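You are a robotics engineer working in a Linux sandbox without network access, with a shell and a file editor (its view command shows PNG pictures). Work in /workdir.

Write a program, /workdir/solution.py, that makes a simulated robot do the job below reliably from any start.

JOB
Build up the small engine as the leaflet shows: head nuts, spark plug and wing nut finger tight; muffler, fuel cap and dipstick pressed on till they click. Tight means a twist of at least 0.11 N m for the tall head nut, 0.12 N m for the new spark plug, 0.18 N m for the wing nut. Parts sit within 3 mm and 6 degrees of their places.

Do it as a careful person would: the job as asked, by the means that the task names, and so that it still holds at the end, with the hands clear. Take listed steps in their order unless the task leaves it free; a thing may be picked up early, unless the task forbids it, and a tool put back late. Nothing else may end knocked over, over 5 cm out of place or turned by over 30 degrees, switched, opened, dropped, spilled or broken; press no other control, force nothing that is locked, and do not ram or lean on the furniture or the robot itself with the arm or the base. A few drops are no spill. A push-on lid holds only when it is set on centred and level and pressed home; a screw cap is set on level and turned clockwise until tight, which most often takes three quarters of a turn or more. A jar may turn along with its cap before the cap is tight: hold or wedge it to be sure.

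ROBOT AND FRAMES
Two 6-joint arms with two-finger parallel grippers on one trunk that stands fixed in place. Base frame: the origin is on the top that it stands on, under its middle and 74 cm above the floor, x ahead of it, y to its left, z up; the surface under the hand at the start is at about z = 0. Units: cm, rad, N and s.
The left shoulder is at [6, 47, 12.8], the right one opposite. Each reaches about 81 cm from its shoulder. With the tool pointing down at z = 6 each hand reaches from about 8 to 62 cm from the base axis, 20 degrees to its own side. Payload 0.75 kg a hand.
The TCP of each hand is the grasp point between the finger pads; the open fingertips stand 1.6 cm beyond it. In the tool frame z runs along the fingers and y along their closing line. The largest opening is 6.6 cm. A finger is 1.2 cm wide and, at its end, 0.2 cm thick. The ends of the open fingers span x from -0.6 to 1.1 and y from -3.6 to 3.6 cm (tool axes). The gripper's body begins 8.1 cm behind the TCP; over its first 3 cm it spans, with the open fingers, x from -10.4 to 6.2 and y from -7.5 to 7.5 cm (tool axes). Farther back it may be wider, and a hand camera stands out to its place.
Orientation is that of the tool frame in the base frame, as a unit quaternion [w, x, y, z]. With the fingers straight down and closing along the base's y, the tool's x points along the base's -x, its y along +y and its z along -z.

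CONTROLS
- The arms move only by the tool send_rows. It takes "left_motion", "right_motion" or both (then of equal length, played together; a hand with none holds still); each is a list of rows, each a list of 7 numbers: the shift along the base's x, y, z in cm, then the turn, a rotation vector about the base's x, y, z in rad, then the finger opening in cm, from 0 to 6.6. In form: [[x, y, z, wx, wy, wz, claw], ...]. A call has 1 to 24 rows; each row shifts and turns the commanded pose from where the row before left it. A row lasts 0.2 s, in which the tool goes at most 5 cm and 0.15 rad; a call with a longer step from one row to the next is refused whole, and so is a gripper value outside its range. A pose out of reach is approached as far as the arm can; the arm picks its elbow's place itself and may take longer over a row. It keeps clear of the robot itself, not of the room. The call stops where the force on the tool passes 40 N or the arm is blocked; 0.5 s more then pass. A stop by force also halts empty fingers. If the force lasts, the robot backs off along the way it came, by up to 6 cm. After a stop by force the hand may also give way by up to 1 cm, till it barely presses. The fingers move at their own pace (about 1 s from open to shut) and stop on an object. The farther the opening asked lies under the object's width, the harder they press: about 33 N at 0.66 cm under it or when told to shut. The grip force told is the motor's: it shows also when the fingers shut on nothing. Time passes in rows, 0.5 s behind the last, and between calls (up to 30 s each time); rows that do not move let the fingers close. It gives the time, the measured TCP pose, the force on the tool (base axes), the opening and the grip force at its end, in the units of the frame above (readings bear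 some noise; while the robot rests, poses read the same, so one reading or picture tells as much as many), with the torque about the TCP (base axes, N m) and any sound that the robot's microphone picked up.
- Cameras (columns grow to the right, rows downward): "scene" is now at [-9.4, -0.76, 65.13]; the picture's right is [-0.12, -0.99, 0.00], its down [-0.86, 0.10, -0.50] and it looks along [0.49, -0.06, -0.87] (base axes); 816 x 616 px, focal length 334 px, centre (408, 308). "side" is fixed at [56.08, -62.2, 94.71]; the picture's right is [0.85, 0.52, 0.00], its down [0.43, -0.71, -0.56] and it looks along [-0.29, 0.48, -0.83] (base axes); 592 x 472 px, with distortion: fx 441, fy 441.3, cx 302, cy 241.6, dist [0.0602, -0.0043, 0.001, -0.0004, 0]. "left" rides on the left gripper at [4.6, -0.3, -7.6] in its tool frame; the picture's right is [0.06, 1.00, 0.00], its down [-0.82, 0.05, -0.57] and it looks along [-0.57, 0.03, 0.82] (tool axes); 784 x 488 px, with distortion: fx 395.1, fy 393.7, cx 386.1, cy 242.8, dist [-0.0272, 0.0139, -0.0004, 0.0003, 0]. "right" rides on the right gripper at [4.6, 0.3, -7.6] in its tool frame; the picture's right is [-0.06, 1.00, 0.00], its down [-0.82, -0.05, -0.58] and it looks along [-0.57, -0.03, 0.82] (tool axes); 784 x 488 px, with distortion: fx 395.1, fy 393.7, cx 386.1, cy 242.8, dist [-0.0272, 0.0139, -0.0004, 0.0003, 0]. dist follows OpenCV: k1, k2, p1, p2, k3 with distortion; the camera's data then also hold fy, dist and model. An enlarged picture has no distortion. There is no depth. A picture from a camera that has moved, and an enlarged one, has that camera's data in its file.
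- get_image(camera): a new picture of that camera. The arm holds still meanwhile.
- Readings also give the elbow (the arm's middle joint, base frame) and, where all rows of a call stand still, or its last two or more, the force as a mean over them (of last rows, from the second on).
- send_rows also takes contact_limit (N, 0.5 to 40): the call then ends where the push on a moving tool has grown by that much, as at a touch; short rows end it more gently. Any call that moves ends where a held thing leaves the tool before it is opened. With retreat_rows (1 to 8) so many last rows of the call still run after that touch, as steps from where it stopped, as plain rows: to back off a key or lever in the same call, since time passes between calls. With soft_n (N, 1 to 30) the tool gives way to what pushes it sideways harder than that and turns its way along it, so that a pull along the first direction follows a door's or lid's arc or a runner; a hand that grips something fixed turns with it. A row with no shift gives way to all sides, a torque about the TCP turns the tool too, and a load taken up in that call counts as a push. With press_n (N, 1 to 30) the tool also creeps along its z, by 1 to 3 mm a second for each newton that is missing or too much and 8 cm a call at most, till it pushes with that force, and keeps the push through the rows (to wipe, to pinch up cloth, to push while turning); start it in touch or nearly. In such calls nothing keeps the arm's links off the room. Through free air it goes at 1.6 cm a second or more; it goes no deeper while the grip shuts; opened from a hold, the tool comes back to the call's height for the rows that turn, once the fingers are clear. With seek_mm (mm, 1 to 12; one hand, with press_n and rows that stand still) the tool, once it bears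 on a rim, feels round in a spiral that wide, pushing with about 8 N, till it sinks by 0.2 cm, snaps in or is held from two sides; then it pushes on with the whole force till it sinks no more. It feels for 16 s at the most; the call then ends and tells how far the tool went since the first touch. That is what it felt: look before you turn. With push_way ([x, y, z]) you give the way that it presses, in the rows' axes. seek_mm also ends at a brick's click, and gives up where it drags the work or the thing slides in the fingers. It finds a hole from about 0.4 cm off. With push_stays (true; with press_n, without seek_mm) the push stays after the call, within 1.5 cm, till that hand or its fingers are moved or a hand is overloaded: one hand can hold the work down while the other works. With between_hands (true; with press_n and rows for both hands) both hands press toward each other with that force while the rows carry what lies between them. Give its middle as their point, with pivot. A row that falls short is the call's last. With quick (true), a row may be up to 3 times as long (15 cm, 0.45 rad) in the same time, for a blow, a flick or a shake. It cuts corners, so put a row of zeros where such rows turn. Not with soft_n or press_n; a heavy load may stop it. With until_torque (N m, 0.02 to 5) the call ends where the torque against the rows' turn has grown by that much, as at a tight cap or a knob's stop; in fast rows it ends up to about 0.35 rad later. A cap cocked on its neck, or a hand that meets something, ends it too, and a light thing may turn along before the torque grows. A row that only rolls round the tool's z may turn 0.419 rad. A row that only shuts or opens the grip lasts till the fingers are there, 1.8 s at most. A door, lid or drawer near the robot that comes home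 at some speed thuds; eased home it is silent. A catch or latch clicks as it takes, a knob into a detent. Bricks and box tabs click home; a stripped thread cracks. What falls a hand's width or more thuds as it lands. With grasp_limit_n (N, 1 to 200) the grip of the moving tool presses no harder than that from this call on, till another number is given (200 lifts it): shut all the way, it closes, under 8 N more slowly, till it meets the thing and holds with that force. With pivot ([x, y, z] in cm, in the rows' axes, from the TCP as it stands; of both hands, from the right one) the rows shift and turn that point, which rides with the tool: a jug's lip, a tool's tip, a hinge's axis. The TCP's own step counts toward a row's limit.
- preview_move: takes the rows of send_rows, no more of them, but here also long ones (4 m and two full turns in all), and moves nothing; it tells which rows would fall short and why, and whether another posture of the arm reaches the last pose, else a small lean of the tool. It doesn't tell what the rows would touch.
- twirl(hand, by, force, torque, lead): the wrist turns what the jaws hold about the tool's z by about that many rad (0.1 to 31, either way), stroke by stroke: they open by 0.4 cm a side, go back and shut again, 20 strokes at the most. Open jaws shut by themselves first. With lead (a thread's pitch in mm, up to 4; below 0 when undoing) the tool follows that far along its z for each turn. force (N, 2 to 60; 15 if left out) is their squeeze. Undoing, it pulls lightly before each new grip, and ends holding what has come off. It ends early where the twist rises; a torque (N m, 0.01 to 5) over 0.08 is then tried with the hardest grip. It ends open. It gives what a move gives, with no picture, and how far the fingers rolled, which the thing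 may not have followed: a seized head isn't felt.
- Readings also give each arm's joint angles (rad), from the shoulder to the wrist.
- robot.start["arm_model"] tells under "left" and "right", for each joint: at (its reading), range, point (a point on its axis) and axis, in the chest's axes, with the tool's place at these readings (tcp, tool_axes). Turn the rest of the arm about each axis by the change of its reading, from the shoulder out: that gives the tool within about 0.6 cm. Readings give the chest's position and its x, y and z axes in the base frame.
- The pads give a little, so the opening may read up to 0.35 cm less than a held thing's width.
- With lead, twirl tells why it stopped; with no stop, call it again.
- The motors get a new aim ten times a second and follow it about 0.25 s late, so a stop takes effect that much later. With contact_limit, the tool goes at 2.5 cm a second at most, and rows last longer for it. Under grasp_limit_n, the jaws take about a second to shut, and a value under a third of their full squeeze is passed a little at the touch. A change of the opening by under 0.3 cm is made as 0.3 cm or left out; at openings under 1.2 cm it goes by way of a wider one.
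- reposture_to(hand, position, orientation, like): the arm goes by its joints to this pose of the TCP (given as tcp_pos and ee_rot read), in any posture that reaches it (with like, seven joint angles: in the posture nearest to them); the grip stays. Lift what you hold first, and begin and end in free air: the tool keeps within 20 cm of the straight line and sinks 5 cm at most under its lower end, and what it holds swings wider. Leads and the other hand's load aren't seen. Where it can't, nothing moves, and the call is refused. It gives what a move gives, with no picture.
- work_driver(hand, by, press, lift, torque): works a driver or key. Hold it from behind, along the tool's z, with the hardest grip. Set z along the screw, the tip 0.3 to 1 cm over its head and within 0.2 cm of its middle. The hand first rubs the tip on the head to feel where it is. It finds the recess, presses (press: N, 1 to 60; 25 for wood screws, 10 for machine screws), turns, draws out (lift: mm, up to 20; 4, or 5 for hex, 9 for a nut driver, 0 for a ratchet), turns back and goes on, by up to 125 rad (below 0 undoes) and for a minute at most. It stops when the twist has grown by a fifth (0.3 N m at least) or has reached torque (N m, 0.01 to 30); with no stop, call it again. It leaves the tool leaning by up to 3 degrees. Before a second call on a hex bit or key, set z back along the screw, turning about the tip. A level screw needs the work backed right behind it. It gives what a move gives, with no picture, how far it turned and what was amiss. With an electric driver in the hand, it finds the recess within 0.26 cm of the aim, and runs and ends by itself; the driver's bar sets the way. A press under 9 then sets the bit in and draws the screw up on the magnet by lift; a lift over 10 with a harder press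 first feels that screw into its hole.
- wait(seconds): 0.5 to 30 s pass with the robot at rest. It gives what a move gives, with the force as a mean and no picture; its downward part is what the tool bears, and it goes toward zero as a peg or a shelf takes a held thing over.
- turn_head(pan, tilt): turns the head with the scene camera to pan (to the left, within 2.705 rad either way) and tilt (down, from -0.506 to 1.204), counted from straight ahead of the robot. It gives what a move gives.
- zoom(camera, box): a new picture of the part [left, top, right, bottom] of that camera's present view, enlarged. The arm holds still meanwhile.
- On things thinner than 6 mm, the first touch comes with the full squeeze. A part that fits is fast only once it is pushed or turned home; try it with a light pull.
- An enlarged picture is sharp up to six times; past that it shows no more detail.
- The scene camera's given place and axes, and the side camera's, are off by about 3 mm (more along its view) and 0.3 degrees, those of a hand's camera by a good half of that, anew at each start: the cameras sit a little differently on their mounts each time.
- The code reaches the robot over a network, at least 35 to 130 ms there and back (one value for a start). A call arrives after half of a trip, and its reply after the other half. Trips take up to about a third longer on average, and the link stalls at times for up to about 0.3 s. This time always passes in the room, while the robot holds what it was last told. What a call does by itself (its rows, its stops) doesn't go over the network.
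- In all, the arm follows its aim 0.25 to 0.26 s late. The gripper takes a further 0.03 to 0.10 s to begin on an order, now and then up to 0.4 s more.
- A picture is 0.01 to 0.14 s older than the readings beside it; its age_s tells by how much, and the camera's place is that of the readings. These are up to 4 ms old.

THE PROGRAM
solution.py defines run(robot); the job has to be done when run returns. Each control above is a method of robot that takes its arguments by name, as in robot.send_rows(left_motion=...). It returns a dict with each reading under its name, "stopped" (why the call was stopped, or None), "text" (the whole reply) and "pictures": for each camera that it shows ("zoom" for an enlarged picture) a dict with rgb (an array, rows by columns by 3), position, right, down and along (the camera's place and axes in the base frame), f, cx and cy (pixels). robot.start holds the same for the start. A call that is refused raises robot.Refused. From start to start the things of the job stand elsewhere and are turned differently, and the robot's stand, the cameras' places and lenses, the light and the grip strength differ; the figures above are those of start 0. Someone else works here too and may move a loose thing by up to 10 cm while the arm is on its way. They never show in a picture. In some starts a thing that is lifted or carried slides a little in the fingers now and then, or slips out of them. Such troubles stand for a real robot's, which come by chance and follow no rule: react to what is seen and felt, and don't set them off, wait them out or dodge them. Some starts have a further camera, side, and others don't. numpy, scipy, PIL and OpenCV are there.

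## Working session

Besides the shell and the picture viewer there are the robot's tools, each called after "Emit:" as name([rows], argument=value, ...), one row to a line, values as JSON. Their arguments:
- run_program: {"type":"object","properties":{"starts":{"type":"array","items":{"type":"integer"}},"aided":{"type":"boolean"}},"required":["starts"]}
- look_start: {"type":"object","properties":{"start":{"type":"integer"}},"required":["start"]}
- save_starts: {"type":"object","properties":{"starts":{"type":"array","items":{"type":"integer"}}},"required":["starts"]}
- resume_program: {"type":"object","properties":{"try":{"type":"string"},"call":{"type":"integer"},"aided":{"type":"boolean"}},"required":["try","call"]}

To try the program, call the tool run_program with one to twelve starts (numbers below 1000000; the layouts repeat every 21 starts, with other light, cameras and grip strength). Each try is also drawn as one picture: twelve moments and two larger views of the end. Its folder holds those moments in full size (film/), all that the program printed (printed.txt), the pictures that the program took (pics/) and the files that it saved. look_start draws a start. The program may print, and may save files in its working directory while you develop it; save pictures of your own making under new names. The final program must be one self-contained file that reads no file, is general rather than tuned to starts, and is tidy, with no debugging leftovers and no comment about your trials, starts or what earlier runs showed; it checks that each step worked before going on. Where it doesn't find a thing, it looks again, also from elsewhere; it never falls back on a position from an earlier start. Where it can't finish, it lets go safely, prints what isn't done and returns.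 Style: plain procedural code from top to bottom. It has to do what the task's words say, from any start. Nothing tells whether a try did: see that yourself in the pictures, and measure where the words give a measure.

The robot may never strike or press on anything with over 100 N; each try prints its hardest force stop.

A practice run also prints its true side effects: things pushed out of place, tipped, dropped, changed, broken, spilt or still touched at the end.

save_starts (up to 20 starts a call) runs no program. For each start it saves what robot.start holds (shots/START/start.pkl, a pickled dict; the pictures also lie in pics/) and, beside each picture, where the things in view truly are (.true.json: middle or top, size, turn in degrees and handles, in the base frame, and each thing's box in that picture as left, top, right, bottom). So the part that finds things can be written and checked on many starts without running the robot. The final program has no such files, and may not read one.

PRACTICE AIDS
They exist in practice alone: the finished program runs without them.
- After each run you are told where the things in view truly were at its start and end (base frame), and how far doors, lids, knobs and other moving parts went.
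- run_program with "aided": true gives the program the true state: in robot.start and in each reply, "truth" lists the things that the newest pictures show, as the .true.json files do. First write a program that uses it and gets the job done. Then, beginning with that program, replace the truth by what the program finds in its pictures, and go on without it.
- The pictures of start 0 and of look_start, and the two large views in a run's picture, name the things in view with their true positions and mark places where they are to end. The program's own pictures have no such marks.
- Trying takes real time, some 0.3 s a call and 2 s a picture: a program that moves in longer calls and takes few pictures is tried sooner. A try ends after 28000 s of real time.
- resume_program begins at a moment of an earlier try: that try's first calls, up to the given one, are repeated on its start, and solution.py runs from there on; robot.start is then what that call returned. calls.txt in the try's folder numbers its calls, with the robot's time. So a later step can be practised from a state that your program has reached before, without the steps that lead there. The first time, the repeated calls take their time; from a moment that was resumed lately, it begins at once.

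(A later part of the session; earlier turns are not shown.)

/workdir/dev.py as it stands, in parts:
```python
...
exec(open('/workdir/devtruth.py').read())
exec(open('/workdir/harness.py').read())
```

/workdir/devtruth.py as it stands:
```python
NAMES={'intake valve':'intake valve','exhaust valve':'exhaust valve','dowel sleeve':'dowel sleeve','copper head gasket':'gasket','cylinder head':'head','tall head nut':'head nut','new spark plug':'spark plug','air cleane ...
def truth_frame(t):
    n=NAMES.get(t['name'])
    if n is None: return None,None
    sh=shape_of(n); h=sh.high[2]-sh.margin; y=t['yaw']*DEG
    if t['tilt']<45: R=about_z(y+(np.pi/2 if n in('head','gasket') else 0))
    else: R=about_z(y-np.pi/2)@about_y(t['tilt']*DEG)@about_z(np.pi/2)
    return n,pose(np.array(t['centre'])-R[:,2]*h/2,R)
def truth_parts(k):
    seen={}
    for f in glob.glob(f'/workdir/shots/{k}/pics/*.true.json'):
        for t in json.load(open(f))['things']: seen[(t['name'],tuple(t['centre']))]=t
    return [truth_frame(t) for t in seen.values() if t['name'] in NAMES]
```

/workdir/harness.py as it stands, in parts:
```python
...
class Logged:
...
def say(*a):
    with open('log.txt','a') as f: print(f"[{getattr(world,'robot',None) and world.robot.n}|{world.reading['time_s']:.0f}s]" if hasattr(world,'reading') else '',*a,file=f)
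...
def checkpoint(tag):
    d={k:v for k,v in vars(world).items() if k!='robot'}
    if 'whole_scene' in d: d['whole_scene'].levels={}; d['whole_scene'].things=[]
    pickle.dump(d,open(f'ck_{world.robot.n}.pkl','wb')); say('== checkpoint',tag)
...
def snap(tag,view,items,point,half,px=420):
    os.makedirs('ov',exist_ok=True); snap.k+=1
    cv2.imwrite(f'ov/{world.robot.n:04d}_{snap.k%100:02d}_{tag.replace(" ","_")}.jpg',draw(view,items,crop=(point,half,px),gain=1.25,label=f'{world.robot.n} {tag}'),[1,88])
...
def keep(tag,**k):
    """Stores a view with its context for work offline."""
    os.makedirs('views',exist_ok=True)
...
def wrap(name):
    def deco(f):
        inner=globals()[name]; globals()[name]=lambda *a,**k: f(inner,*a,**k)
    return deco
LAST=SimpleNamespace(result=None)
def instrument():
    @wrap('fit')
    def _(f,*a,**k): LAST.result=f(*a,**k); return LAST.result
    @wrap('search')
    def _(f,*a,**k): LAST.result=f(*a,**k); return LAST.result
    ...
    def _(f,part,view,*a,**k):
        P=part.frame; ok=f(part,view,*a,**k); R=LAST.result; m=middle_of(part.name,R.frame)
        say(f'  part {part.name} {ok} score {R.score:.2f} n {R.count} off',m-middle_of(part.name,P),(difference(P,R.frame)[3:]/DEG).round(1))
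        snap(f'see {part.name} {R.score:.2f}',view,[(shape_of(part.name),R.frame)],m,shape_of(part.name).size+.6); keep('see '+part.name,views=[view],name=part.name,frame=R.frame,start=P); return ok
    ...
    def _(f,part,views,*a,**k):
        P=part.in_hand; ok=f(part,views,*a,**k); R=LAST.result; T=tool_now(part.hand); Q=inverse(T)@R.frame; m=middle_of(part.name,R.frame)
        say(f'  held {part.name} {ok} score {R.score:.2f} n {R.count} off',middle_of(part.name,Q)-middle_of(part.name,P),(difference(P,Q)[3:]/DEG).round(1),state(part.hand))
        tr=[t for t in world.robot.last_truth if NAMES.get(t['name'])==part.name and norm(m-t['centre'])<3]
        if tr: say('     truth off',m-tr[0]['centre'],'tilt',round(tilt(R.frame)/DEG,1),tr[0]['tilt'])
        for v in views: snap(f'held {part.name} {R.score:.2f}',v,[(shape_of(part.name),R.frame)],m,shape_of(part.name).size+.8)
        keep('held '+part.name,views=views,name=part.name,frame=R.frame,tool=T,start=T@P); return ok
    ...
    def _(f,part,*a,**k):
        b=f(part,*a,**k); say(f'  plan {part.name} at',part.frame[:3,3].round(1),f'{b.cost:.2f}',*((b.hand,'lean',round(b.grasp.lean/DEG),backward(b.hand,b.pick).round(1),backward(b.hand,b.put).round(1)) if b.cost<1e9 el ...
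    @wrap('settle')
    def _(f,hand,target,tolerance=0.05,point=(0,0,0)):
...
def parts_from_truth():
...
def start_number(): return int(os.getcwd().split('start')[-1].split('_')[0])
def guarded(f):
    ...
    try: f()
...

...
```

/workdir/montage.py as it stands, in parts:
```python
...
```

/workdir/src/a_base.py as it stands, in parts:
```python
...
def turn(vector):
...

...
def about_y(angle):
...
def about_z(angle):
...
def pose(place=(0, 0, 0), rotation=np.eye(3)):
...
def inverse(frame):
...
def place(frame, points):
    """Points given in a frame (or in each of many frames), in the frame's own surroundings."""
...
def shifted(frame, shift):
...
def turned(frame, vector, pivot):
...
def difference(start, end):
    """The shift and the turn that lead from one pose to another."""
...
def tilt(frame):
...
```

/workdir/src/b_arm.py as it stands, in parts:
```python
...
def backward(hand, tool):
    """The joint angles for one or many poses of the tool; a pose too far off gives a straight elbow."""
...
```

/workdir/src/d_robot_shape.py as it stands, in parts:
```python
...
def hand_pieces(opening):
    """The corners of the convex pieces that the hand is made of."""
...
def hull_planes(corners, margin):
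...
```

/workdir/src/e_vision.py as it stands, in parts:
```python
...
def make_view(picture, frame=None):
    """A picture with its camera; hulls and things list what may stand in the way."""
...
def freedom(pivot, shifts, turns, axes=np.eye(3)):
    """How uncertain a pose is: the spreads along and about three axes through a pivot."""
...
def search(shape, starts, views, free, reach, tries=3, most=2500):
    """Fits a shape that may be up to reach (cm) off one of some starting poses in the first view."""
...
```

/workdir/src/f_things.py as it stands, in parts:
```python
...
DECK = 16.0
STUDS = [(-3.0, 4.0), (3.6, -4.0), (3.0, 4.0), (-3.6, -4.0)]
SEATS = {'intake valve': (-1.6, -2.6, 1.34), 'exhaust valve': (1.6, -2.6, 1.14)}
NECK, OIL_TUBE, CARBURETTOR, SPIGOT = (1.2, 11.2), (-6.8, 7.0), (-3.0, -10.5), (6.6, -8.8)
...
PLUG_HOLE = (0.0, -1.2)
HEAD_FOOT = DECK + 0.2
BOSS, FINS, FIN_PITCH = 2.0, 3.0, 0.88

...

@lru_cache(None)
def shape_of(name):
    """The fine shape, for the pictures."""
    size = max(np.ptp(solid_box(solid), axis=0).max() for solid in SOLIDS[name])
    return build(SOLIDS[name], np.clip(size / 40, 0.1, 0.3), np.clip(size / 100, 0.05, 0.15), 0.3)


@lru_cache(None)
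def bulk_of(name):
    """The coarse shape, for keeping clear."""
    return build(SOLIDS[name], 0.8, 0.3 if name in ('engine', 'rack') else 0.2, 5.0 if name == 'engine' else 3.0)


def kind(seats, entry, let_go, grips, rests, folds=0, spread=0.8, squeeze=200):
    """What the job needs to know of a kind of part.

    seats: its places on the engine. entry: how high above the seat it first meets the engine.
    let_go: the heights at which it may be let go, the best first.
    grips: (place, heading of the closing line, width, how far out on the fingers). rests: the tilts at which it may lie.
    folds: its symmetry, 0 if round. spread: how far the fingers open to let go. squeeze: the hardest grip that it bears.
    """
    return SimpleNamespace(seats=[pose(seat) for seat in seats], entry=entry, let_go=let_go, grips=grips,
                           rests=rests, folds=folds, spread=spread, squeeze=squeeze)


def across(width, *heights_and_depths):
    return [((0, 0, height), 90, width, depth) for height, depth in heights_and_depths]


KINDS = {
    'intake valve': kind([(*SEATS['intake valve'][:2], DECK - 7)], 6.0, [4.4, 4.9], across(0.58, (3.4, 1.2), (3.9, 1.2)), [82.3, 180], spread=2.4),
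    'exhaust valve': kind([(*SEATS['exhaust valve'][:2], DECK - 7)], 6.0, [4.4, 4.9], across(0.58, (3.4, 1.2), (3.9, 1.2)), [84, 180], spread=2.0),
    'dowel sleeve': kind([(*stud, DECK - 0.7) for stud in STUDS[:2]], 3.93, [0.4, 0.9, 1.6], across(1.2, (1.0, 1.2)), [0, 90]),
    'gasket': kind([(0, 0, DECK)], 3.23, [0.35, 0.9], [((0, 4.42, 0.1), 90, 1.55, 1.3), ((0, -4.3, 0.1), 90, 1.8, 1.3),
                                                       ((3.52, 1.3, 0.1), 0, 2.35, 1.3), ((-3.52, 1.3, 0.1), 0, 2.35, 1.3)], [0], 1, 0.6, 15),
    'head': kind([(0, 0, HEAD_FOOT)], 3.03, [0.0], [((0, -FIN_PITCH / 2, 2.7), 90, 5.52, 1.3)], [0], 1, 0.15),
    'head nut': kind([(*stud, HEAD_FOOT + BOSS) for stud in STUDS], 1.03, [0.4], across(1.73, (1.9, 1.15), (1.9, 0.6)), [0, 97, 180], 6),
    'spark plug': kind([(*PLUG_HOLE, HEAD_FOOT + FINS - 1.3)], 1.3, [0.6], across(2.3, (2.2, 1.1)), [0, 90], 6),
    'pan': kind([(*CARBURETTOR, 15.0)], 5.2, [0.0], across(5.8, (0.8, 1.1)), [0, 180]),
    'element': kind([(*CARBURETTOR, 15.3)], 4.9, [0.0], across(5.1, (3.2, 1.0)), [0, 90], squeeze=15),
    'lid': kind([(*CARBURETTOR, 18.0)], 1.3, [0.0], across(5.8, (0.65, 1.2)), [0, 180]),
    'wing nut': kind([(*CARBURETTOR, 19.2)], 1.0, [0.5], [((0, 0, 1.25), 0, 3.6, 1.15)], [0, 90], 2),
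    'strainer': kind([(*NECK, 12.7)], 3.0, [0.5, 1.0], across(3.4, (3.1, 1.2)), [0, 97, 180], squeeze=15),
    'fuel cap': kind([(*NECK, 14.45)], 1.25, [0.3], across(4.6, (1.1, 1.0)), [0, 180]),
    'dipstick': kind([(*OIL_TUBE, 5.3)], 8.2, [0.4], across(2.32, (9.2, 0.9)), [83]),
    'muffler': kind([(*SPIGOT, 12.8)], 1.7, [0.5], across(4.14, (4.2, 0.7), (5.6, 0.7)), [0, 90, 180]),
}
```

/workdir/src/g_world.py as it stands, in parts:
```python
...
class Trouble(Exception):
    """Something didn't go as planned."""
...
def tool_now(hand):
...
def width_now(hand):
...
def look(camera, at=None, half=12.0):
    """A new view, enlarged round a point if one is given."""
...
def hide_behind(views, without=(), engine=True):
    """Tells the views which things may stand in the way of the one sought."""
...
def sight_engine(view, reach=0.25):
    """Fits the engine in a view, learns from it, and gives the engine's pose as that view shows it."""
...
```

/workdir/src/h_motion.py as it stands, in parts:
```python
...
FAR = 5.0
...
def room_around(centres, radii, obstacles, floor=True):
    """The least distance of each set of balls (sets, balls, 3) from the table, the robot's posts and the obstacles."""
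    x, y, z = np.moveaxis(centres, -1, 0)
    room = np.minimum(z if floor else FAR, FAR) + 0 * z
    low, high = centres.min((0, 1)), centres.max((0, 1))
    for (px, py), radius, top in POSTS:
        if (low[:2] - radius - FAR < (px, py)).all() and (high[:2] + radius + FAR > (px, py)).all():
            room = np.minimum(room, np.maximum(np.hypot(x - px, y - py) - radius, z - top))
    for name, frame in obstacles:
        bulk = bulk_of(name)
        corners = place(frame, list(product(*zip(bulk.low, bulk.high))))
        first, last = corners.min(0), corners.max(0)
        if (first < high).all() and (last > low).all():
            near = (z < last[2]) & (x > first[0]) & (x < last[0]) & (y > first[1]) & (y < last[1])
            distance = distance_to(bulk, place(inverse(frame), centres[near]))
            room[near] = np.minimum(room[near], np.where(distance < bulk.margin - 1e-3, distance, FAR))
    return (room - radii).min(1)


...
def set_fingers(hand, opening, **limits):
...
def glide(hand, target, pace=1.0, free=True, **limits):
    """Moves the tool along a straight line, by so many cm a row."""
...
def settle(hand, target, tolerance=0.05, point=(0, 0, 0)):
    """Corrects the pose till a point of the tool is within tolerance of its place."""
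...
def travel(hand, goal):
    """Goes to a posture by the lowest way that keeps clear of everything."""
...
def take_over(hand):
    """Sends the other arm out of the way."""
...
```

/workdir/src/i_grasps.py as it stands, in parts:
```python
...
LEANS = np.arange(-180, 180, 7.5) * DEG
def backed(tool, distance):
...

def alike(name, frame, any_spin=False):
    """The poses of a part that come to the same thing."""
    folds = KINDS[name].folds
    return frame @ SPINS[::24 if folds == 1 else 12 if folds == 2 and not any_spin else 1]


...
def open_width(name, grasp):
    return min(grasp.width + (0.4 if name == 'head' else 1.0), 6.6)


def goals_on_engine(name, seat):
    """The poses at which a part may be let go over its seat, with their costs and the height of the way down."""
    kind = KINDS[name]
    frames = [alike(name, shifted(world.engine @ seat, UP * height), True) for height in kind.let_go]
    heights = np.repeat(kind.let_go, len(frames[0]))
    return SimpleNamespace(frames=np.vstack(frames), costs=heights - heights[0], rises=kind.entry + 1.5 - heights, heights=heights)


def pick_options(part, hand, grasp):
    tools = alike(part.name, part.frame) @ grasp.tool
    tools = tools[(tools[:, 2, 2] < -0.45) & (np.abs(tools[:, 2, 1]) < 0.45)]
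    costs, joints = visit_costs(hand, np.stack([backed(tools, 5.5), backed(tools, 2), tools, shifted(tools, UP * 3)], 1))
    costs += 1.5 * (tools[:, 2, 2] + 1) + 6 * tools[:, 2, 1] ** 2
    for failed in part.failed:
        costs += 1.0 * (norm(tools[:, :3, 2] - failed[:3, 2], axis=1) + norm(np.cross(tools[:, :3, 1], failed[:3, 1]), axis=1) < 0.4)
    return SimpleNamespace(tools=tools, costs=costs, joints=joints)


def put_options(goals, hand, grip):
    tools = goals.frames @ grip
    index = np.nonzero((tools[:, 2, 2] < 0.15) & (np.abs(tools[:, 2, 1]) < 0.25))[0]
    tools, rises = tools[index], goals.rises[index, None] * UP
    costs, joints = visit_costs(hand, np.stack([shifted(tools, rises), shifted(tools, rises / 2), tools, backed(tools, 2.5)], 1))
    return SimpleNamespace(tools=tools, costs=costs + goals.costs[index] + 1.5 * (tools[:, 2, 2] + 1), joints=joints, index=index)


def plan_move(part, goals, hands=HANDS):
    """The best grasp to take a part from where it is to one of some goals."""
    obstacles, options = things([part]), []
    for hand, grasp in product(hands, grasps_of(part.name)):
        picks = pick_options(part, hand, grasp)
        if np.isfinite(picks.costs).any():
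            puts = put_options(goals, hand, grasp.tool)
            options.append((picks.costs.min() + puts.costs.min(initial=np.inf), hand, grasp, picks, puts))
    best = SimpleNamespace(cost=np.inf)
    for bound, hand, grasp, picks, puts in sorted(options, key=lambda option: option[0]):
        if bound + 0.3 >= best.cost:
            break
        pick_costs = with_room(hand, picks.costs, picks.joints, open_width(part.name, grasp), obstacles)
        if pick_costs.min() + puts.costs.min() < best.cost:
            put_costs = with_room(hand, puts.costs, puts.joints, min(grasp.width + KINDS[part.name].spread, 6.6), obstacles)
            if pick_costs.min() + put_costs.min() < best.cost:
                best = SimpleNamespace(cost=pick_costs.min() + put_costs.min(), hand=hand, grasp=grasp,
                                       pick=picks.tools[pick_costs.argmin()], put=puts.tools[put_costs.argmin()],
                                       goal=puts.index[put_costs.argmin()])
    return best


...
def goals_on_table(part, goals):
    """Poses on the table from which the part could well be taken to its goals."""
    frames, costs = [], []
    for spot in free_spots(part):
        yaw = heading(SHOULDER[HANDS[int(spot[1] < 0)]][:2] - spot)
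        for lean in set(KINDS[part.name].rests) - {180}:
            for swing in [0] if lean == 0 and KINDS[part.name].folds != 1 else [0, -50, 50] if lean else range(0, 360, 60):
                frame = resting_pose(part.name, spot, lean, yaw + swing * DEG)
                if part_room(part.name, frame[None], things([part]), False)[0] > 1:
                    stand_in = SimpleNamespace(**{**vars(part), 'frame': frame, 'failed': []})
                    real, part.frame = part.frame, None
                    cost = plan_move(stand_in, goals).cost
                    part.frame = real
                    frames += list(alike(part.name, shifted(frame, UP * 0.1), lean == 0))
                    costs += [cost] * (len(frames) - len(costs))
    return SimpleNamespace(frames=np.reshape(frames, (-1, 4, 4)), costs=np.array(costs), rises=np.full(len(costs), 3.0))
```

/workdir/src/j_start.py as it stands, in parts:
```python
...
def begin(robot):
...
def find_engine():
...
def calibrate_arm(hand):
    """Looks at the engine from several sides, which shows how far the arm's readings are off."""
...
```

View /workdir/v/a.png

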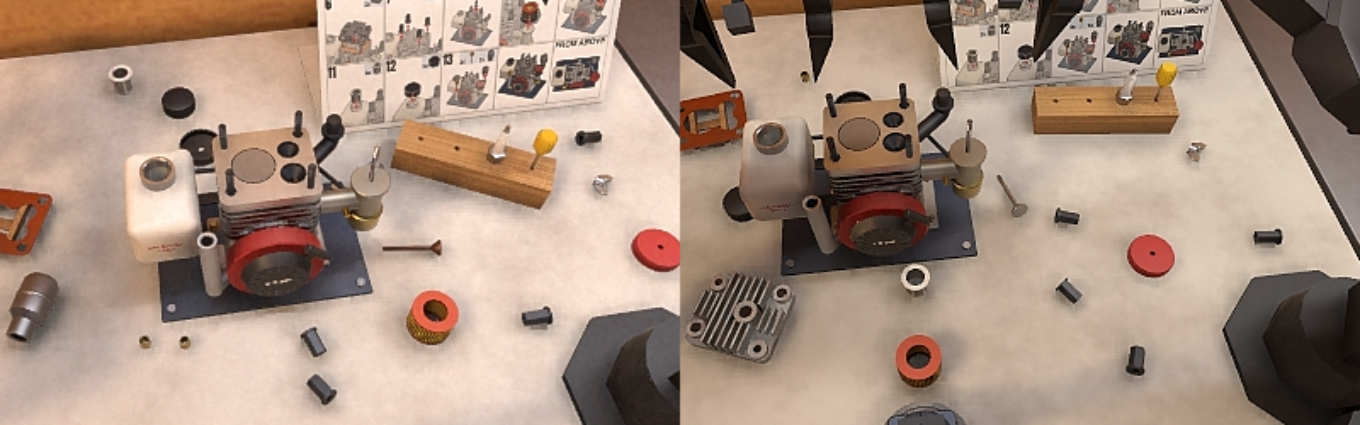

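```bash
cd /workdir && python3 - <<'EOF'
s=open('src/f_things.py').read()
a=s.index("def kind(")
s=s[:a]+'''def kind(seats, entry, let_go, grips, rests, folds=0, spread=0.8, squeeze=200):
    """What the job needs to know of a kind of part.

    seats: its places on the engine. entry: how high above the seat it first meets the engine.
    let_go: the heights at which it may be let go, the best first. rests: the tilts at which it may lie.
    folds: its symmetry, 0 if round. spread: how far the fingers open to let go. squeeze: the hardest grip that it bears.
    """
    return SimpleNamespace(seats=[pose(seat) for seat in seats], entry=entry, let_go=let_go, grips=grips,
                           rests=rests, folds=folds, spread=spread, squeeze=squeeze)


def grip(at, width, depth, cost=0.0, closing=(0, 1, 0)):
    """A place on a part (or a height on its axis) that is held so far beyond the TCP; dear grips only serve to shift it."""
    return SimpleNamespace(at=np.array(at if np.ndim(at) else UP * at, float), width=width, depth=depth, cost=cost, closing=closing)


DEAR, CROSSWISE = 2.0, (1, 0, 0)


def valve_kind(name, lean, radius):
    grips = [grip(3.9, 0.58, 1.25), grip(3.4, 0.58, 1.25, 0.1), grip(3.7, 0.58, 1.42, 0.6), grip(4.8, 0.58, 1.3, 0.8),
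             grip(1.8, 0.58, 1.42, DEAR), grip(6.85, 2 * radius, 1.2, DEAR)]
    return kind([(*SEATS[name][:2], DECK - 7)], 6.0, [4.4, 4.9, 3.5], grips, [lean, 180], spread=2 * radius)


KINDS = {
    'intake valve': valve_kind('intake valve', 82.3, 1.2),
    'exhaust valve': valve_kind('exhaust valve', 84.0, 1.0),
    'dowel sleeve': kind([(*stud, DECK - 0.7) for stud in STUDS[:2]], 3.93, [0.4, 0.9, 1.6],
                         [grip(1.0, 1.2, 1.2), grip(0.7, 1.2, 1.3, 0.5), grip(0.7, 1.4, 1.3, DEAR, UP)], [0, 90]),
    'gasket': kind([(0, 0, DECK)], 3.23, [0.35, 0.9],
                   [grip((0, 4.42, 0.1), 1.55, 1.3), grip((0, -4.3, 0.1), 1.8, 1.3)] +
                   [grip((x, 1.3, 0.1), 2.35, 1.3, 0, CROSSWISE) for x in (-3.52, 3.52)], [0], 1, 0.6, 15),
    'head': kind([(0, 0, HEAD_FOOT)], 3.03, [0.0], [grip((0, -FIN_PITCH / 2, 2.7), 5.52, 1.3)], [0], 1, 0.15),
    'head nut': kind([(*stud, HEAD_FOOT + BOSS) for stud in STUDS], 1.03, [0.4],
                     [grip(1.9, 1.73, 1.15), grip(1.9, 1.73, 1.35, 0.5), grip(1.4, 2.8, 1.25, DEAR, UP)], [0, 97, 180], 6),
    'spark plug': kind([(*PLUG_HOLE, HEAD_FOOT + FINS - 1.3)], 1.3, [0.6], [grip(2.2, 2.3, 1.1)], [0, 90], 6),
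    'pan': kind([(*CARBURETTOR, 15.0)], 5.2, [0.0], [grip(0.8, 5.8, 1.1), grip(0.8, 5.8, 1.35, 0.5)], [0, 180]),
    'element': kind([(*CARBURETTOR, 15.3)], 4.9, [0.0], [grip(3.2, 5.1, 1.0)], [0, 90], squeeze=15),
    'lid': kind([(*CARBURETTOR, 18.0)], 1.3, [0.0], [grip(0.65, 5.8, 1.2), grip(0.65, 5.8, 1.4, 0.5)], [0, 180]),
    'wing nut': kind([(*CARBURETTOR, 19.2)], 1.0, [0.5],
                     [grip(1.25, 3.6, 1.15, 0, CROSSWISE), grip(0.46, 0.92, 1.25, DEAR, UP)], [0, 90], 2),
    'strainer': kind([(*NECK, 12.7)], 3.0, [0.5, 1.0], [grip(3.1, 3.4, 1.2)], [0, 97, 180], squeeze=15),
    'fuel cap': kind([(*NECK, 14.45)], 1.25, [0.3], [grip(1.1, 4.6, 1.0)], [0, 180]),
    'dipstick': kind([(*OIL_TUBE, 5.3)], 8.2, [0.4], [grip(9.2, 2.32, 0.9)], [83]),
    'muffler': kind([(*SPIGOT, 12.8)], 1.7, [0.5], [grip(4.2, 4.14, 0.7), grip(5.6, 4.14, 0.7, 0.2)], [0, 90, 180]),
}
'''
open('src/f_things.py','w').write(s)
s=open('src/i_grasps.py').read()
a=s.index("@lru_cache(None)\ndef grasps_of"); b=s.index("def alike")
s=s[:a]+'''@lru_cache(None)
def grasps_of(name):
    """The ways to hold a part, each with the tool's pose in the part's frame."""
    grasps = []
    for hold in KINDS[name].grips:
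        hulls = [hull_planes(piece, 0) for piece in hand_pieces(hold.width)]
        square = turn(np.cross((0, 1, 0), hold.closing) * 90 * DEG)
        endwise = hold.closing is UP
        for lean, flip in product(LEANS[::12] if endwise and KINDS[name].folds != 2 else LEANS, range(1 + (KINDS[name].folds == 1 or endwise))):
            tool = backed(pose(hold.at, square @ about_z(np.pi * flip) @ about_y(np.pi - lean)), hold.depth)
            points = place(inverse(tool), shape_of(name).creases[:, :3])
            if all((points @ planes[:, :3].T + planes[:, 3]).max(1).min() > -0.13 for planes in hulls):
                grasps.append(SimpleNamespace(**vars(hold), tool=tool, lean=lean))
    return grasps


'''+s[b:]
s=s.replace("(0.4 if name == 'head' else 1.0)","(0.4 if name == 'head' else 0.9)")
s=s.replace("costs += 1.5 * (tools[:, 2, 2] + 1) + 6 * tools[:, 2, 1] ** 2","costs += grasp.cost + 1.5 * (tools[:, 2, 2] + 1) + 6 * tools[:, 2, 1] ** 2")
s=s.replace("(np.abs(tools[:, 2, 1]) < 0.25))[0]","(np.abs(tools[:, 2, 1]) < 0.45))[0]")
s=s.replace("        if np.isfinite(picks.costs).any():","        if np.isfinite(picks.costs).any() and grasp.cost < goals.dearest:")
s=s.replace("heights=heights)","heights=heights,\n                           dearest=DEAR)").replace("rises=np.full(len(costs), 3.0))","rises=np.full(len(costs), 3.0),\n                           dearest=np.inf)")
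s=s.replace("costs=heights - heights[0]","costs=np.abs(heights - heights[0])")
open('src/i_grasps.py','w').write(s)
s=open('src/h_motion.py').read()
s=s.replace("np.minimum(z if floor else FAR, FAR) + 0 * z","np.minimum(z + 0.12 if floor else FAR, FAR) + 0 * z")
open('src/h_motion.py','w').write(s)
s=open('src/f_things.py').read()
s=s.replace("FINS, FIN_PITCH = 2.0, 3.0, 0.88","FINS, FIN_PITCH = 2.0, 3.0, 0.88")
open('src/f_things.py','w').write(s)
EOF
cat > exy.py <<'EOF'
from dev import *
E={}
for k in range(20):
    v=make_view(pickle.load(open(f'shots/{k}/start.pkl','rb'))['pictures']['scene'])
    r=search(shape_of('engine'),[pose((32,0,0),about_z(y)) for y in np.arange(-24,25,8)*DEG],[v],freedom((32,0,10),[6,6,.2],[.003,.003,.1]),14,5,1200); E[k]=r.frame[:2,3].round(1).tolist()
json.dump(E,open('exy.json','w')); print(E)
EOF
python3 exy.py; sed -i "s/^EXY=.*/EXY={int(k):v for k,v in json.load(open('exy.json')).items()}/" t_plan.py t_why.py
(python3 t_plan.py 4 0 1 2 3 4 5 6 7 8 9 > /tmp/p1 &  python3 t_plan.py 4 10 11 12 13 14 15 16 17 18 19 > /tmp/p2; wait); cat /tmp/p1 /tmp/p2 | cut -c1-130
```

```text
{0: [32.4, 3.1], 1: [32.0, -2.5], 2: [31.9, 2.9], 3: [31.7, 2.1], 4: [32.4, 7.3], 5: [32.2, -7.3], 6: [26.7, 2.9], 7: [31.7, 3.0], 8: [31.2, -7.4], 9: [31.5, 2.6], 10: [31.3, -7.7], 11: [32.2, 2.2], 12: [27.5, 2.6], 13: [31.9, 2.6], 14: [32.0, 2.3], 15: [32.1, -2.6], 16: [32.1, 2.4], 17: [31.8, 2.5], 18: [31.9, 2.0], 19: [26.9, 7.7]}
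1 muffler       [56. 22.] inf  0.6
      via 2.15 l -82 [-0.4  0.7  1.3 -0.1  1.1  0.9] [-1.4  0.4  1.6  0.   0.9 -0. ] [15. -4.  2.] 1.74 5.3
2 head          [53.  4.] inf  0.0
      via 1.09 l 22 [-0.8  0.9  0.8  0.2  1.1 -0.7] [-0.6  0.   2.3  0.5  0.8 -1.7] [37. 34.  0.] 0.5 0.3
4 head nut      [49. -3.] inf  0.3
      via 4.16 r -105 [0.7 0.9 0.8 0.3 1.3 1. ] [ 0.7  0.3  1.8 -0.1  1.1 -0.8] [ 36. -21.   1.] 2.22 3.3
5 head          [20. 33.] inf  0.0
      via 0.52 l 0 [-0.7 -0.3  2.6 -0.   0.8  0.2] [-1.4  0.5  1.4 -0.   1.2  1.1] [14.  0.  0.] 0.26 0.4
7 head nut      [47. -1.] 4.00 r -98 [0.8 1.  0.7 0.3 1.4 0.2] [0.6 0.8 1.1 1.6 1.8 1.2] 0.3
      via 4.17 r -98 [0.8 1.  0.7 0.3 1.4 0.2] [ 1.   0.2  2.1 -0.   0.9 -0.9] [ 23. -15.   1.] 2.16 2.7
8 head          [29. 31.] inf  0.0
      via 0.46 l 0 [-0.6 -0.   2.3 -0.   0.9  0.6] [-1.4  0.3  1.8 -0.   1.   0. ] [13.  6.  0.] 0.24 0.4
8 wing nut      [ 35. -21.] inf  0.1
      via inf  0.5 0.6
9 intake valve  [20. -1.] inf  0.5
      via inf  1.9 13.0
9 head nut      [24. -1.] inf  0.3
      via inf  0.4 3.1
10 head          [11. 28.] inf  0.1
      via 1.27 l 0 [-1.3 -0.3  2.6  0.   0.9 -1.5] [-1.2  0.2  2.  -0.   1.   1. ] [20. 14.  0.] 0.83 0.2
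11 head nut      [ 38. -13.] inf  0.1
      via 4.16 r 105 [ 0.7  0.5  1.5  0.3  1.  -0.3] [ 0.7  0.3  2.  -0.1  1.   2.4] [ 34. -24.   1.] 2.13 2.6
11 wing nut      [ 33. -10.] inf  0.1
      via inf  0.5 0.5
12 head nut      [42. -8.] 4.85 l -90 [-1.   1.1  0.5 -0.2  1.3 -0.5] [-1.6  0.1  2.3  2.   1.2  0.7] 0.6
      via 3.56 r -112 [0.8 0.8 1.1 0.3 1.4 1.1] [0.8 0.4 1.8 0.2 1.2 0.7] [ 31. -18.   1.] 2.41 3.7
13 head nut      [ 34. -16.] inf  0.3
      via 3.57 r -112 [0.7 0.4 1.8 0.3 0.9 1.6] [ 1.3  0.2  2.1 -0.4  1.  -0.3] [ 21. -15.   1.] 2.13 3.2
14 wing nut      [23. -6.] inf  0.1
      via inf  0.5 0.5
15 pan           [47.  6.] inf  0.5
      via 1.65 l 7 [-0.8  0.8  1.  -0.   1.2  0.1] [-1.4  0.5  1.6 -0.   0.9  0. ] [13. -2.  0.] 0.67 2.0
16 muffler       [46. 44.] inf  0.8
      via 1.95 l 90 [-0.1  0.4  1.6 -0.   1.1  0.2] [-1.4  0.9  0.8 -0.   1.4  1.2] [18. -7.  2.] 1.54 4.4
18 wing nut      [  5. -36.] inf  0.1
      via inf  0.5 0.7
19 head nut      [15.  0.] inf  0.3
      via 5.01 l -120 [-1.5  0.8  1.1  0.2  1.7 -0.3] [-1.5  0.8  1.   0.5  1.1  2.5] [ 17. -11.   1.] 2.13 4.3
19 head nut      [31. -4.] 4.44 r -68 [ 0.8  0.4  1.8  0.8  0.7 -2. ] [ 1.4  0.4  1.5 -1.3  0.5 -1.6] 0.3
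      via 3.76 r 75 [0.8 0.5 1.5 0.4 1.  1.5] [0.9 0.3 2.  0.5 0.7 1.7] [ 26. -11.   1.] 2.38 4.2
```

```bash
cd /workdir && cat > src/k_handling.py <<'EOF'


# ---------------------------------------------------------------- taking and putting

FINE = [0.2, 0.15, 0.1, 0.07, 0.05, 0.04]


def new_part(name, frame):
    return SimpleNamespace(name=name, frame=frame, hand=None, in_hand=None, failed=[], seat=None)


def middle_of(name, frame):
    return place(frame, shape_of(name).middle)


def resting_freedom(name, frame, reach, height=0.15):
    spin = min(0.3 * reach, 0.25) if KINDS[name].folds or tilt(frame) > 0.5 else 0.0
    return freedom(middle_of(name, frame), [reach, reach, height], [0.012, 0.012, spin])


def sight_part(part, view, reach):
    """Fits a part that stands about in a view; tells whether it is there."""
    hide_behind([view], [part])
    shape, free = shape_of(part.name), resting_freedom(part.name, part.frame, reach * 0.6)
    starts = [part.frame] + [part.frame @ SPINS[2]] * (KINDS[part.name].folds == 6)
    result = search(shape, starts, [view], free, reach) if reach > 0.3 else fit(shape, part.frame, [view], free, FINE)
    if result.score > 0.35 and result.count > 20:
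        part.frame = result.frame
        return True
    return False


def sight_held(part, views, fresh=False):
    """Fits a part in the fingers; tells whether it is there. Unless freshly taken, it likely sits as before."""
    hide_behind(views, [part])
    tool, shape = tool_now(part.hand), shape_of(part.name)
    before, pivot = tool @ part.in_hand, place(tool, UP * 1.1)
    result = fit(shape, before, views, freedom(pivot, [0.03, 0.02, 0.03], [0.005, 0.012, 0.005], tool[:3, :3]), FINE[3:])
    starts = [turned(before, tool[:3, 1] * angle, pivot) @ spin for angle in (0, -0.1, 0.1, -0.2, 0.2)
              for spin in SPINS[:3 if KINDS[part.name].folds == 6 else 1:2]]
    free = freedom(pivot, [0.3, 0.08, 0.3], [0.04, 0.1, 0.04], tool[:3, :3])
    other = max(fit(shape, before, views, free, FINE), search(shape, starts, views, free, 0.8), key=lambda found: found.score)
    if other.score > result.score + (0 if fresh else 0.06):
        result = other
    if result.score > 0.3 and result.count > 15:
        part.in_hand = inverse(tool) @ result.frame
        return True
    return False


def take(part, plan):
    """Picks a part up."""
    hand, kind, arm = plan.hand, KINDS[part.name], world.arms[plan.hand]
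    take_over(hand)
    arm.opening = min(open_width(part.name, plan.grasp) + 1.0, 6.6)
    travel(hand, backward(hand, backed(plan.pick, 5.5)))
    pick = plan.pick
    for back, reach in ((2.8, 1.5), (0, 0.3)):
        before = part.frame
        if not sight_part(part, look(hand), reach):
            raise Trouble(f'the {part.name} is not where it was')
        pick = carried_along(part.name, before, part.frame) @ pick
        arm.opening = open_width(part.name, plan.grasp)
        glide(hand, backed(pick, back), 0.8)
        settle(hand, backed(pick, back), 0.06 if back or part.name == 'head' else 0.1, UP * TIP)
    set_fingers(hand, 0, grasp_limit_n=kind.squeeze)
    tool = tool_now(hand)
    part.hand, part.in_hand = hand, inverse(tool) @ part.frame
    part.in_hand[1, 3] -= place(part.in_hand, plan.grasp.at)[1]
    glide(hand, shifted(tool, UP * (3 + lift_needed(part))), 0.6)
    if not sight_held(part, [look(hand)], True):
        raise Trouble(f'the {part.name} is not in the hand')


def lift_needed(part):
    return max(4.1 - part.frame[2, 3] - 1.5, 0) if part.name in ('spark plug', 'dipstick') else 0


def unspun(name, target, frame):
    """The target, turned about its axis as the frame is, if the part's spin makes no difference."""
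    if KINDS[name].folds == 1:
        return target
    rotation = (inverse(target) @ frame)[:3, :3]
    return target @ pose(rotation=about_z(np.arctan2(rotation[1, 0] - rotation[0, 1], rotation[0, 0] + rotation[1, 1])))


def carried_along(name, before, after):
    """The least motion that takes a part from one pose to another."""
    return (after if KINDS[name].folds == 2 else unspun(name, after, before)) @ inverse(before)


def tool_for(part, target, like):
    """The tool's pose, nearest to another one, that brings the held part to a target."""
    return unspun(part.name, target, like @ part.in_hand) @ inverse(part.in_hand)


def height_over(part, seat):
    return place(inverse(seat), (tool_now(part.hand) @ part.in_hand)[:3, 3])[2]


def lower_into(part, seat, put, lowest):
    """Brings the held part over its seat (given on the engine) and down to a height above it."""
    hand, kind = part.hand, KINDS[part.name]
    travel(hand, backward(hand, tool_for(part, shifted(world.engine @ seat, UP * (kind.entry + 1.5)), put)))
    for _ in range(4):
        for above in (0.9, 0.25):
            view = look(hand)
            engine = sight_engine(view)
            target = (world.engine if engine is None else engine) @ seat
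            if not sight_held(part, [view]):
                raise Trouble(f'the {part.name} is not in the hand')
            settle(hand, tool_for(part, shifted(target, UP * (kind.entry + above)), put), 0.05 + 0.1 * above, part.in_hand[:3, 3])
        for height in sorted({max(kind.entry - 0.7, lowest), lowest}, reverse=True):
            glide(hand, tool_for(part, shifted(target, UP * height), put), 0.25, False)
            if height_over(part, target) > height + 0.35:
                break
        else:
            return target
        glide(hand, tool_for(part, shifted(target, UP * (kind.entry + 1.0)), put), 0.5, False)
    raise Trouble(f'the {part.name} does not go in')


def let_go(part, frame):
    hand = part.hand
    set_fingers(hand, width_now(hand) + 0.3 + KINDS[part.name].spread)
    part.hand, part.frame = None, frame
    glide(hand, backed(tool_now(hand), 3.5), 0.7)


def put_down(part, plan, target):
    """Sets the held part on the table."""
    hand = part.hand
    travel(hand, backward(hand, tool_for(part, shifted(target, UP * 3), plan.put)))
    if not sight_held(part, [look(hand)]):
        raise Trouble(f'the {part.name} is not in the hand')
    glide(hand, tool_for(part, shifted(target, UP * 0.5), plan.put), 0.6)
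    glide(hand, tool_for(part, shifted(target, -UP * 0.15), plan.put), 0.2, False)
    let_go(part, unspun(part.name, shifted(target, -UP * 0.1), tool_now(hand) @ part.in_hand))


def bring(part, seat):
    """Takes a part, by way of the table if it lies awkwardly, and lowers it on to its seat."""
    goals = goals_on_engine(part.name, seat)
    plan = plan_move(part, goals)
    if plan.cost > 4.5:
        table = goals_on_table(part, goals)
        first = plan_move(part, table)
        if first.cost + 1 < plan.cost:
            take(part, first)
            put_down(part, first, table.frames[first.goal])
            plan = plan_move(part, goals)
    if not np.isfinite(plan.cost):
        raise Trouble(f'there is no way to take the {part.name}')
    take(part, plan)
    return lower_into(part, seat, plan.put, goals.heights[plan.goal])


def set_on(part, seat):
    hand, target = None, bring(part, seat)
    hand = part.hand
    let_go(part, target)
    check(part, hand)
EOF
cat >> harness.py <<'EOF'
def check(part,hand):
    m=middle_of(part.name,part.frame)
    for cam in (hand,'scene'):
        v=look(cam) if cam==hand else look('scene',m,6); hide_behind([v],[part]); snap('set '+part.name,v,[(shape_of(part.name),part.frame)],m,shape_of(part.name).size+1.5)
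        keep('set '+part.name,views=[v],name=part.name,frame=part.frame)
    truth_of(part,m)
def truth_of(part,m=None):
    m=middle_of(part.name,part.frame) if m is None else m
    say('  truth',[(np.round(t['centre']-m,2),t['centre'][2],t['yaw'],t['tilt']) for t in world.robot.last_truth if NAMES.get(t['name'])==part.name and norm(m-t['centre'])<6])
EOF
python3 - <<'EOF'
s=open('harness.py').read()
s=s.replace("ok=f(part,view,*a,**k); R=LAST.result; m=","ok=f(part,view,*a,**k); R=LAST.result; m=")
s=s.replace("""ok=f(part,views,*a,**k); R=LAST.result; T=tool_now(part.hand); Q=inverse(T)@R.frame;""","""LAST.all=[]; ok=f(part,views,*a,**k); T=tool_now(part.hand); R=min(LAST.all,key=lambda r:norm(r.frame-T@part.in_hand)); Q=inverse(T)@R.frame;""")
s=s.replace("score {R.score:.2f} n {R.count} off',middle_of(part.name,Q)","score {R.score:.2f} ({LAST.all[0].score:.2f}) n {R.count} off',middle_of(part.name,Q)")
s=s.replace("def _(f,*a,**k): LAST.result=f(*a,**k); return LAST.result\n    @wrap('search')","def _(f,*a,**k): LAST.result=f(*a,**k); LAST.all=LAST.all[-20:]+[LAST.result]; return LAST.result\n    @wrap('search')")
s=s.replace("LAST=SimpleNamespace(result=None)","LAST=SimpleNamespace(result=None,all=[])")
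s=s.replace("b=f(part,*a,**k); say(f'  plan {part.name} at'","b=f(part,*a,**k)\n        if any(part is p for p in world.parts): say(f'  plan {part.name} at'").replace("if b.cost<1e9 else ())); return b","if b.cost<1e9 else ()))\n        return b")
open('harness.py','w').write(s)
EOF
cat > solution.py <<'EOF'
import sys; sys.path.insert(0,'/workdir')
exec(open('/workdir/dev.py').read())
def run(robot):
    instrument()
    def job():
        begin(Logged(robot)); find_engine()
        for y in (-35,0,35):
            for x in (15,45): look('scene',np.array([x,y,0.]),18)
        for h in HANDS: calibrate_arm(h)
        say(world.errors); parts_from_truth(); checkpoint('calibrated')
        for n in CHAINS[start_number()]:
            for p,seat in zip([p for p in world.parts if p.name==n],KINDS[n].seats):
                checkpoint(n); set_on(p,seat)
        checkpoint('end')
    guarded(job)
CHAINS={0:['intake valve','exhaust valve','pan','element','lid','wing nut'],3:['dowel sleeve','gasket','head','spark plug','head nut'],6:['dowel sleeve','gasket','head','head nut']}
EOF
```

```text
(no output)
```

Emit:
run_program(starts=[0,3,6], aided=true)

```text
start 0: the program ran to its end; ended at 130 s after 97 calls; force stops 0; side effects: sv intake is still touched; picture: runs/010_start0/film.png
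truly, at the start (base frame, cm): intake valve middle [32.3, -14.5, 0.7], turned -75.0 degrees; exhaust valve middle [46.8, -5.1, 0.7], turned 37.0 degrees; dowel sleeve middle [34.8, 41.2, 0.7], turned -97.0 degrees; dowel sleeve middle [57.3, 13.1, 0.7], turned 85.0 degrees; copper head gasket middle [49.7, 26.7, 1.3], turned -80.0 degrees; cylinder head middle [18.5, 20.4, 1.5], turned -111.0 degrees; air cleaner pan middle [50.0, 5.9, 0.7], turned -89.0 degrees; pleated element middle [10.1, -0.3, 1.8], turned -158.0 degrees; air cleaner lid middle [20.8, -31.1, 0.6], turned -23.0 degrees; tank strainer middle [20.0, -0.8, 1.6], turned 99.0 degrees; tall head nut middle [7.6, -25.2, 0.9], turned -25.0 degrees; tall head nut middle [21.6, -46.8, 0.9], turned 80.0 degrees; tall head nut middle [27.5, -21.5, 0.9], turned -105.0 degrees; tall head nut middle [16.9, -19.5, 0.9], turned -143.0 degrees; new spark plug middle [44.0, -32.8, 6.4], turned -96.0 degrees; wing nut middle [36.3, -42.3, 0.8], turned -38.0 degrees
truly, at the end (base frame, cm): intake valve middle [30.5, -0.1, 19.5], turned 134.0 degrees; exhaust valve middle [46.8, -5.1, 0.7], turned 37.0 degrees; dowel sleeve middle [34.8, 41.2, 0.7], turned -97.0 degrees; dowel sleeve middle [57.3, 13.1, 0.7], turned 85.0 degrees; copper head gasket middle [49.7, 26.7, 1.3], turned -80.0 degrees; cylinder head middle [18.5, 20.4, 1.5], turned -111.0 degrees; air cleaner pan middle [50.0, 5.9, 0.7], turned -89.0 degrees; pleated element middle [10.1, -0.3, 1.8], turned -158.0 degrees; air cleaner lid middle [20.8, -31.1, 0.6], turned -23.0 degrees; tank strainer middle [20.0, -0.8, 1.6], turned 99.0 degrees; tall head nut middle [7.6, -25.2, 0.9], turned -25.0 degrees; tall head nut middle [21.6, -46.8, 0.9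], turned 80.0 degrees; tall head nut middle [27.5, -21.5, 0.9], turned -105.0 degrees; tall head nut middle [16.9, -19.5, 0.9], turned -143.0 degrees; new spark plug middle [44.0, -32.8, 6.4], turned -96.0 degrees; wing nut middle [36.3, -42.3, 0.8], turned -38.0 degrees
Trouble('the intake valve does not go in')

start 3: the program ran to its end; ended at 76 s after 45 calls; force stops 0; side effects: sv dowel0 is still touched; picture: runs/010_start3/film.png
truly, at the start (base frame, cm): intake valve middle [52.4, 6.8, 0.7], turned -120.0 degrees; exhaust valve middle [33.1, -19.0, 0.7], turned 127.0 degrees; dowel sleeve middle [31.3, 18.8, 0.7], turned 170.0 degrees; dowel sleeve middle [51.7, 22.7, 0.7], turned 131.0 degrees; copper head gasket middle [41.5, 28.5, 1.3], turned -90.0 degrees; cylinder head middle [6.6, 23.9, 1.5], turned 149.0 degrees; air cleaner pan middle [29.2, -35.7, 0.7], turned 39.0 degrees; pleated element middle [52.8, -1.5, 1.8], turned -18.0 degrees; air cleaner lid middle [19.0, -16.2, 0.6], turned 50.0 degrees; tank strainer middle [29.6, 28.8, 1.6], turned -78.0 degrees; tall head nut middle [9.9, -3.3, 0.9], turned 56.0 degrees; tall head nut middle [42.6, -5.3, 0.9], turned 39.0 degrees; tall head nut middle [11.1, 2.9, 0.9], turned -56.0 degrees; tall head nut middle [16.3, -39.1, 0.9], turned -174.0 degrees; new spark plug middle [46.4, -30.9, 6.4], turned -86.0 degrees; wing nut middle [18.3, -32.9, 0.8], turned 20.0 degrees
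truly, at the end (base frame, cm): intake valve middle [52.4, 6.8, 0.7], turned -120.0 degrees; exhaust valve middle [33.1, -19.0, 0.7], turned 127.0 degrees; dowel sleeve middle [31.4, 18.7, 3.6], turned 169.0 degrees; dowel sleeve middle [51.7, 22.7, 0.7], turned 131.0 degrees; copper head gasket middle [41.5, 28.5, 1.3], turned -90.0 degrees; cylinder head middle [6.6, 23.9, 1.5], turned 149.0 degrees; air cleaner pan middle [29.2, -35.7, 0.7], turned 39.0 degrees; pleated element middle [52.8, -1.5, 1.8], turned -18.0 degrees; air cleaner lid middle [19.0, -16.2, 0.6], turned 50.0 degrees; tank strainer middle [29.6, 28.8, 1.6], turned -78.0 degrees; tall head nut middle [9.9, -3.3, 0.9], turned 56.0 degrees; tall head nut middle [42.6, -5.3, 0.9], turned 39.0 degrees; tall head nut middle [11.1, 2.9, 0.9], turned -56.0 degrees; tall head nut middle [16.3, -39.1, 0.9], turned -174.0 degrees; new spark plug middle [46.4, -30.9, 6.4], turned -86.0 degrees; wing nut middle [18.3, -32.9, 0.8], turned 20.0 degrees
Trouble('there is no free way')

start 6: the program ran to its end; ended at 236 s after 165 calls; force stops 0; side effects: none; picture: runs/010_start6/film.png
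truly, at the start (base frame, cm): intake valve middle [34.3, -23.5, 0.7], turned -171.0 degrees; exhaust valve middle [42.2, -7.1, 0.7], turned -113.0 degrees; dowel sleeve middle [12.1, 4.5, 0.7], turned 107.0 degrees; dowel sleeve middle [15.3, 22.7, 0.7], turned -72.0 degrees; copper head gasket middle [40.6, 30.6, 1.3], turned -71.0 degrees; cylinder head middle [23.9, 27.5, 1.5], turned -75.0 degrees; air cleaner pan middle [51.2, 0.2, 0.7], turned 20.0 degrees; pleated element middle [15.9, -15.8, 1.8], turned 127.0 degrees; air cleaner lid middle [24.4, -38.9, 0.6], turned 0.0 degrees; tank strainer middle [9.2, 30.8, 1.6], turned 27.0 degrees; tall head nut middle [45.8, 8.5, 0.9], turned -170.0 degrees; tall head nut middle [11.3, 14.0, 0.9], turned 95.0 degrees; tall head nut middle [30.1, -17.6, 0.9], turned -116.0 degrees; tall head nut middle [41.1, -0.5, 0.9], turned -160.0 degrees; new spark plug middle [40.9, -29.5, 6.4], turned -88.0 degrees; wing nut middle [24.9, -18.4, 0.8], turned -117.0 degrees
truly, at the end (base frame, cm): intake valve middle [34.3, -23.5, 0.7], turned -171.0 degrees; exhaust valve middle [42.2, -7.1, 0.7], turned -113.0 degrees; dowel sleeve middle [30.6, -1.5, 16.0], turned -16.0 degrees; copper head gasket middle [27.0, 2.4, 16.1], turned -90.0 degrees; cylinder head middle [27.0, 2.4, 17.7], turned -90.0 degrees; air cleaner pan middle [51.2, 0.2, 0.7], turned 20.0 degrees; pleated element middle [15.9, -15.8, 1.8], turned 127.0 degrees; air cleaner lid middle [24.4, -38.9, 0.6], turned 0.0 degrees; tank strainer middle [9.2, 30.8, 1.6], turned 27.0 degrees; tall head nut middle [45.8, 8.5, 0.9], turned -170.0 degrees; tall head nut middle [11.3, 14.0, 0.9], turned 95.0 degrees; tall head nut middle [30.1, -17.6, 0.9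], turned -116.0 degrees; tall head nut middle [41.1, -0.5, 0.9], turned -160.0 degrees; new spark plug middle [40.9, -29.5, 6.4], turned -88.0 degrees; wing nut middle [24.9, -18.4, 0.8], turned -117.0 degrees; muffler middle [23.8, 38.4, 2.1], turned 15.0 degrees
Trouble('the head nut is not where it was')
```

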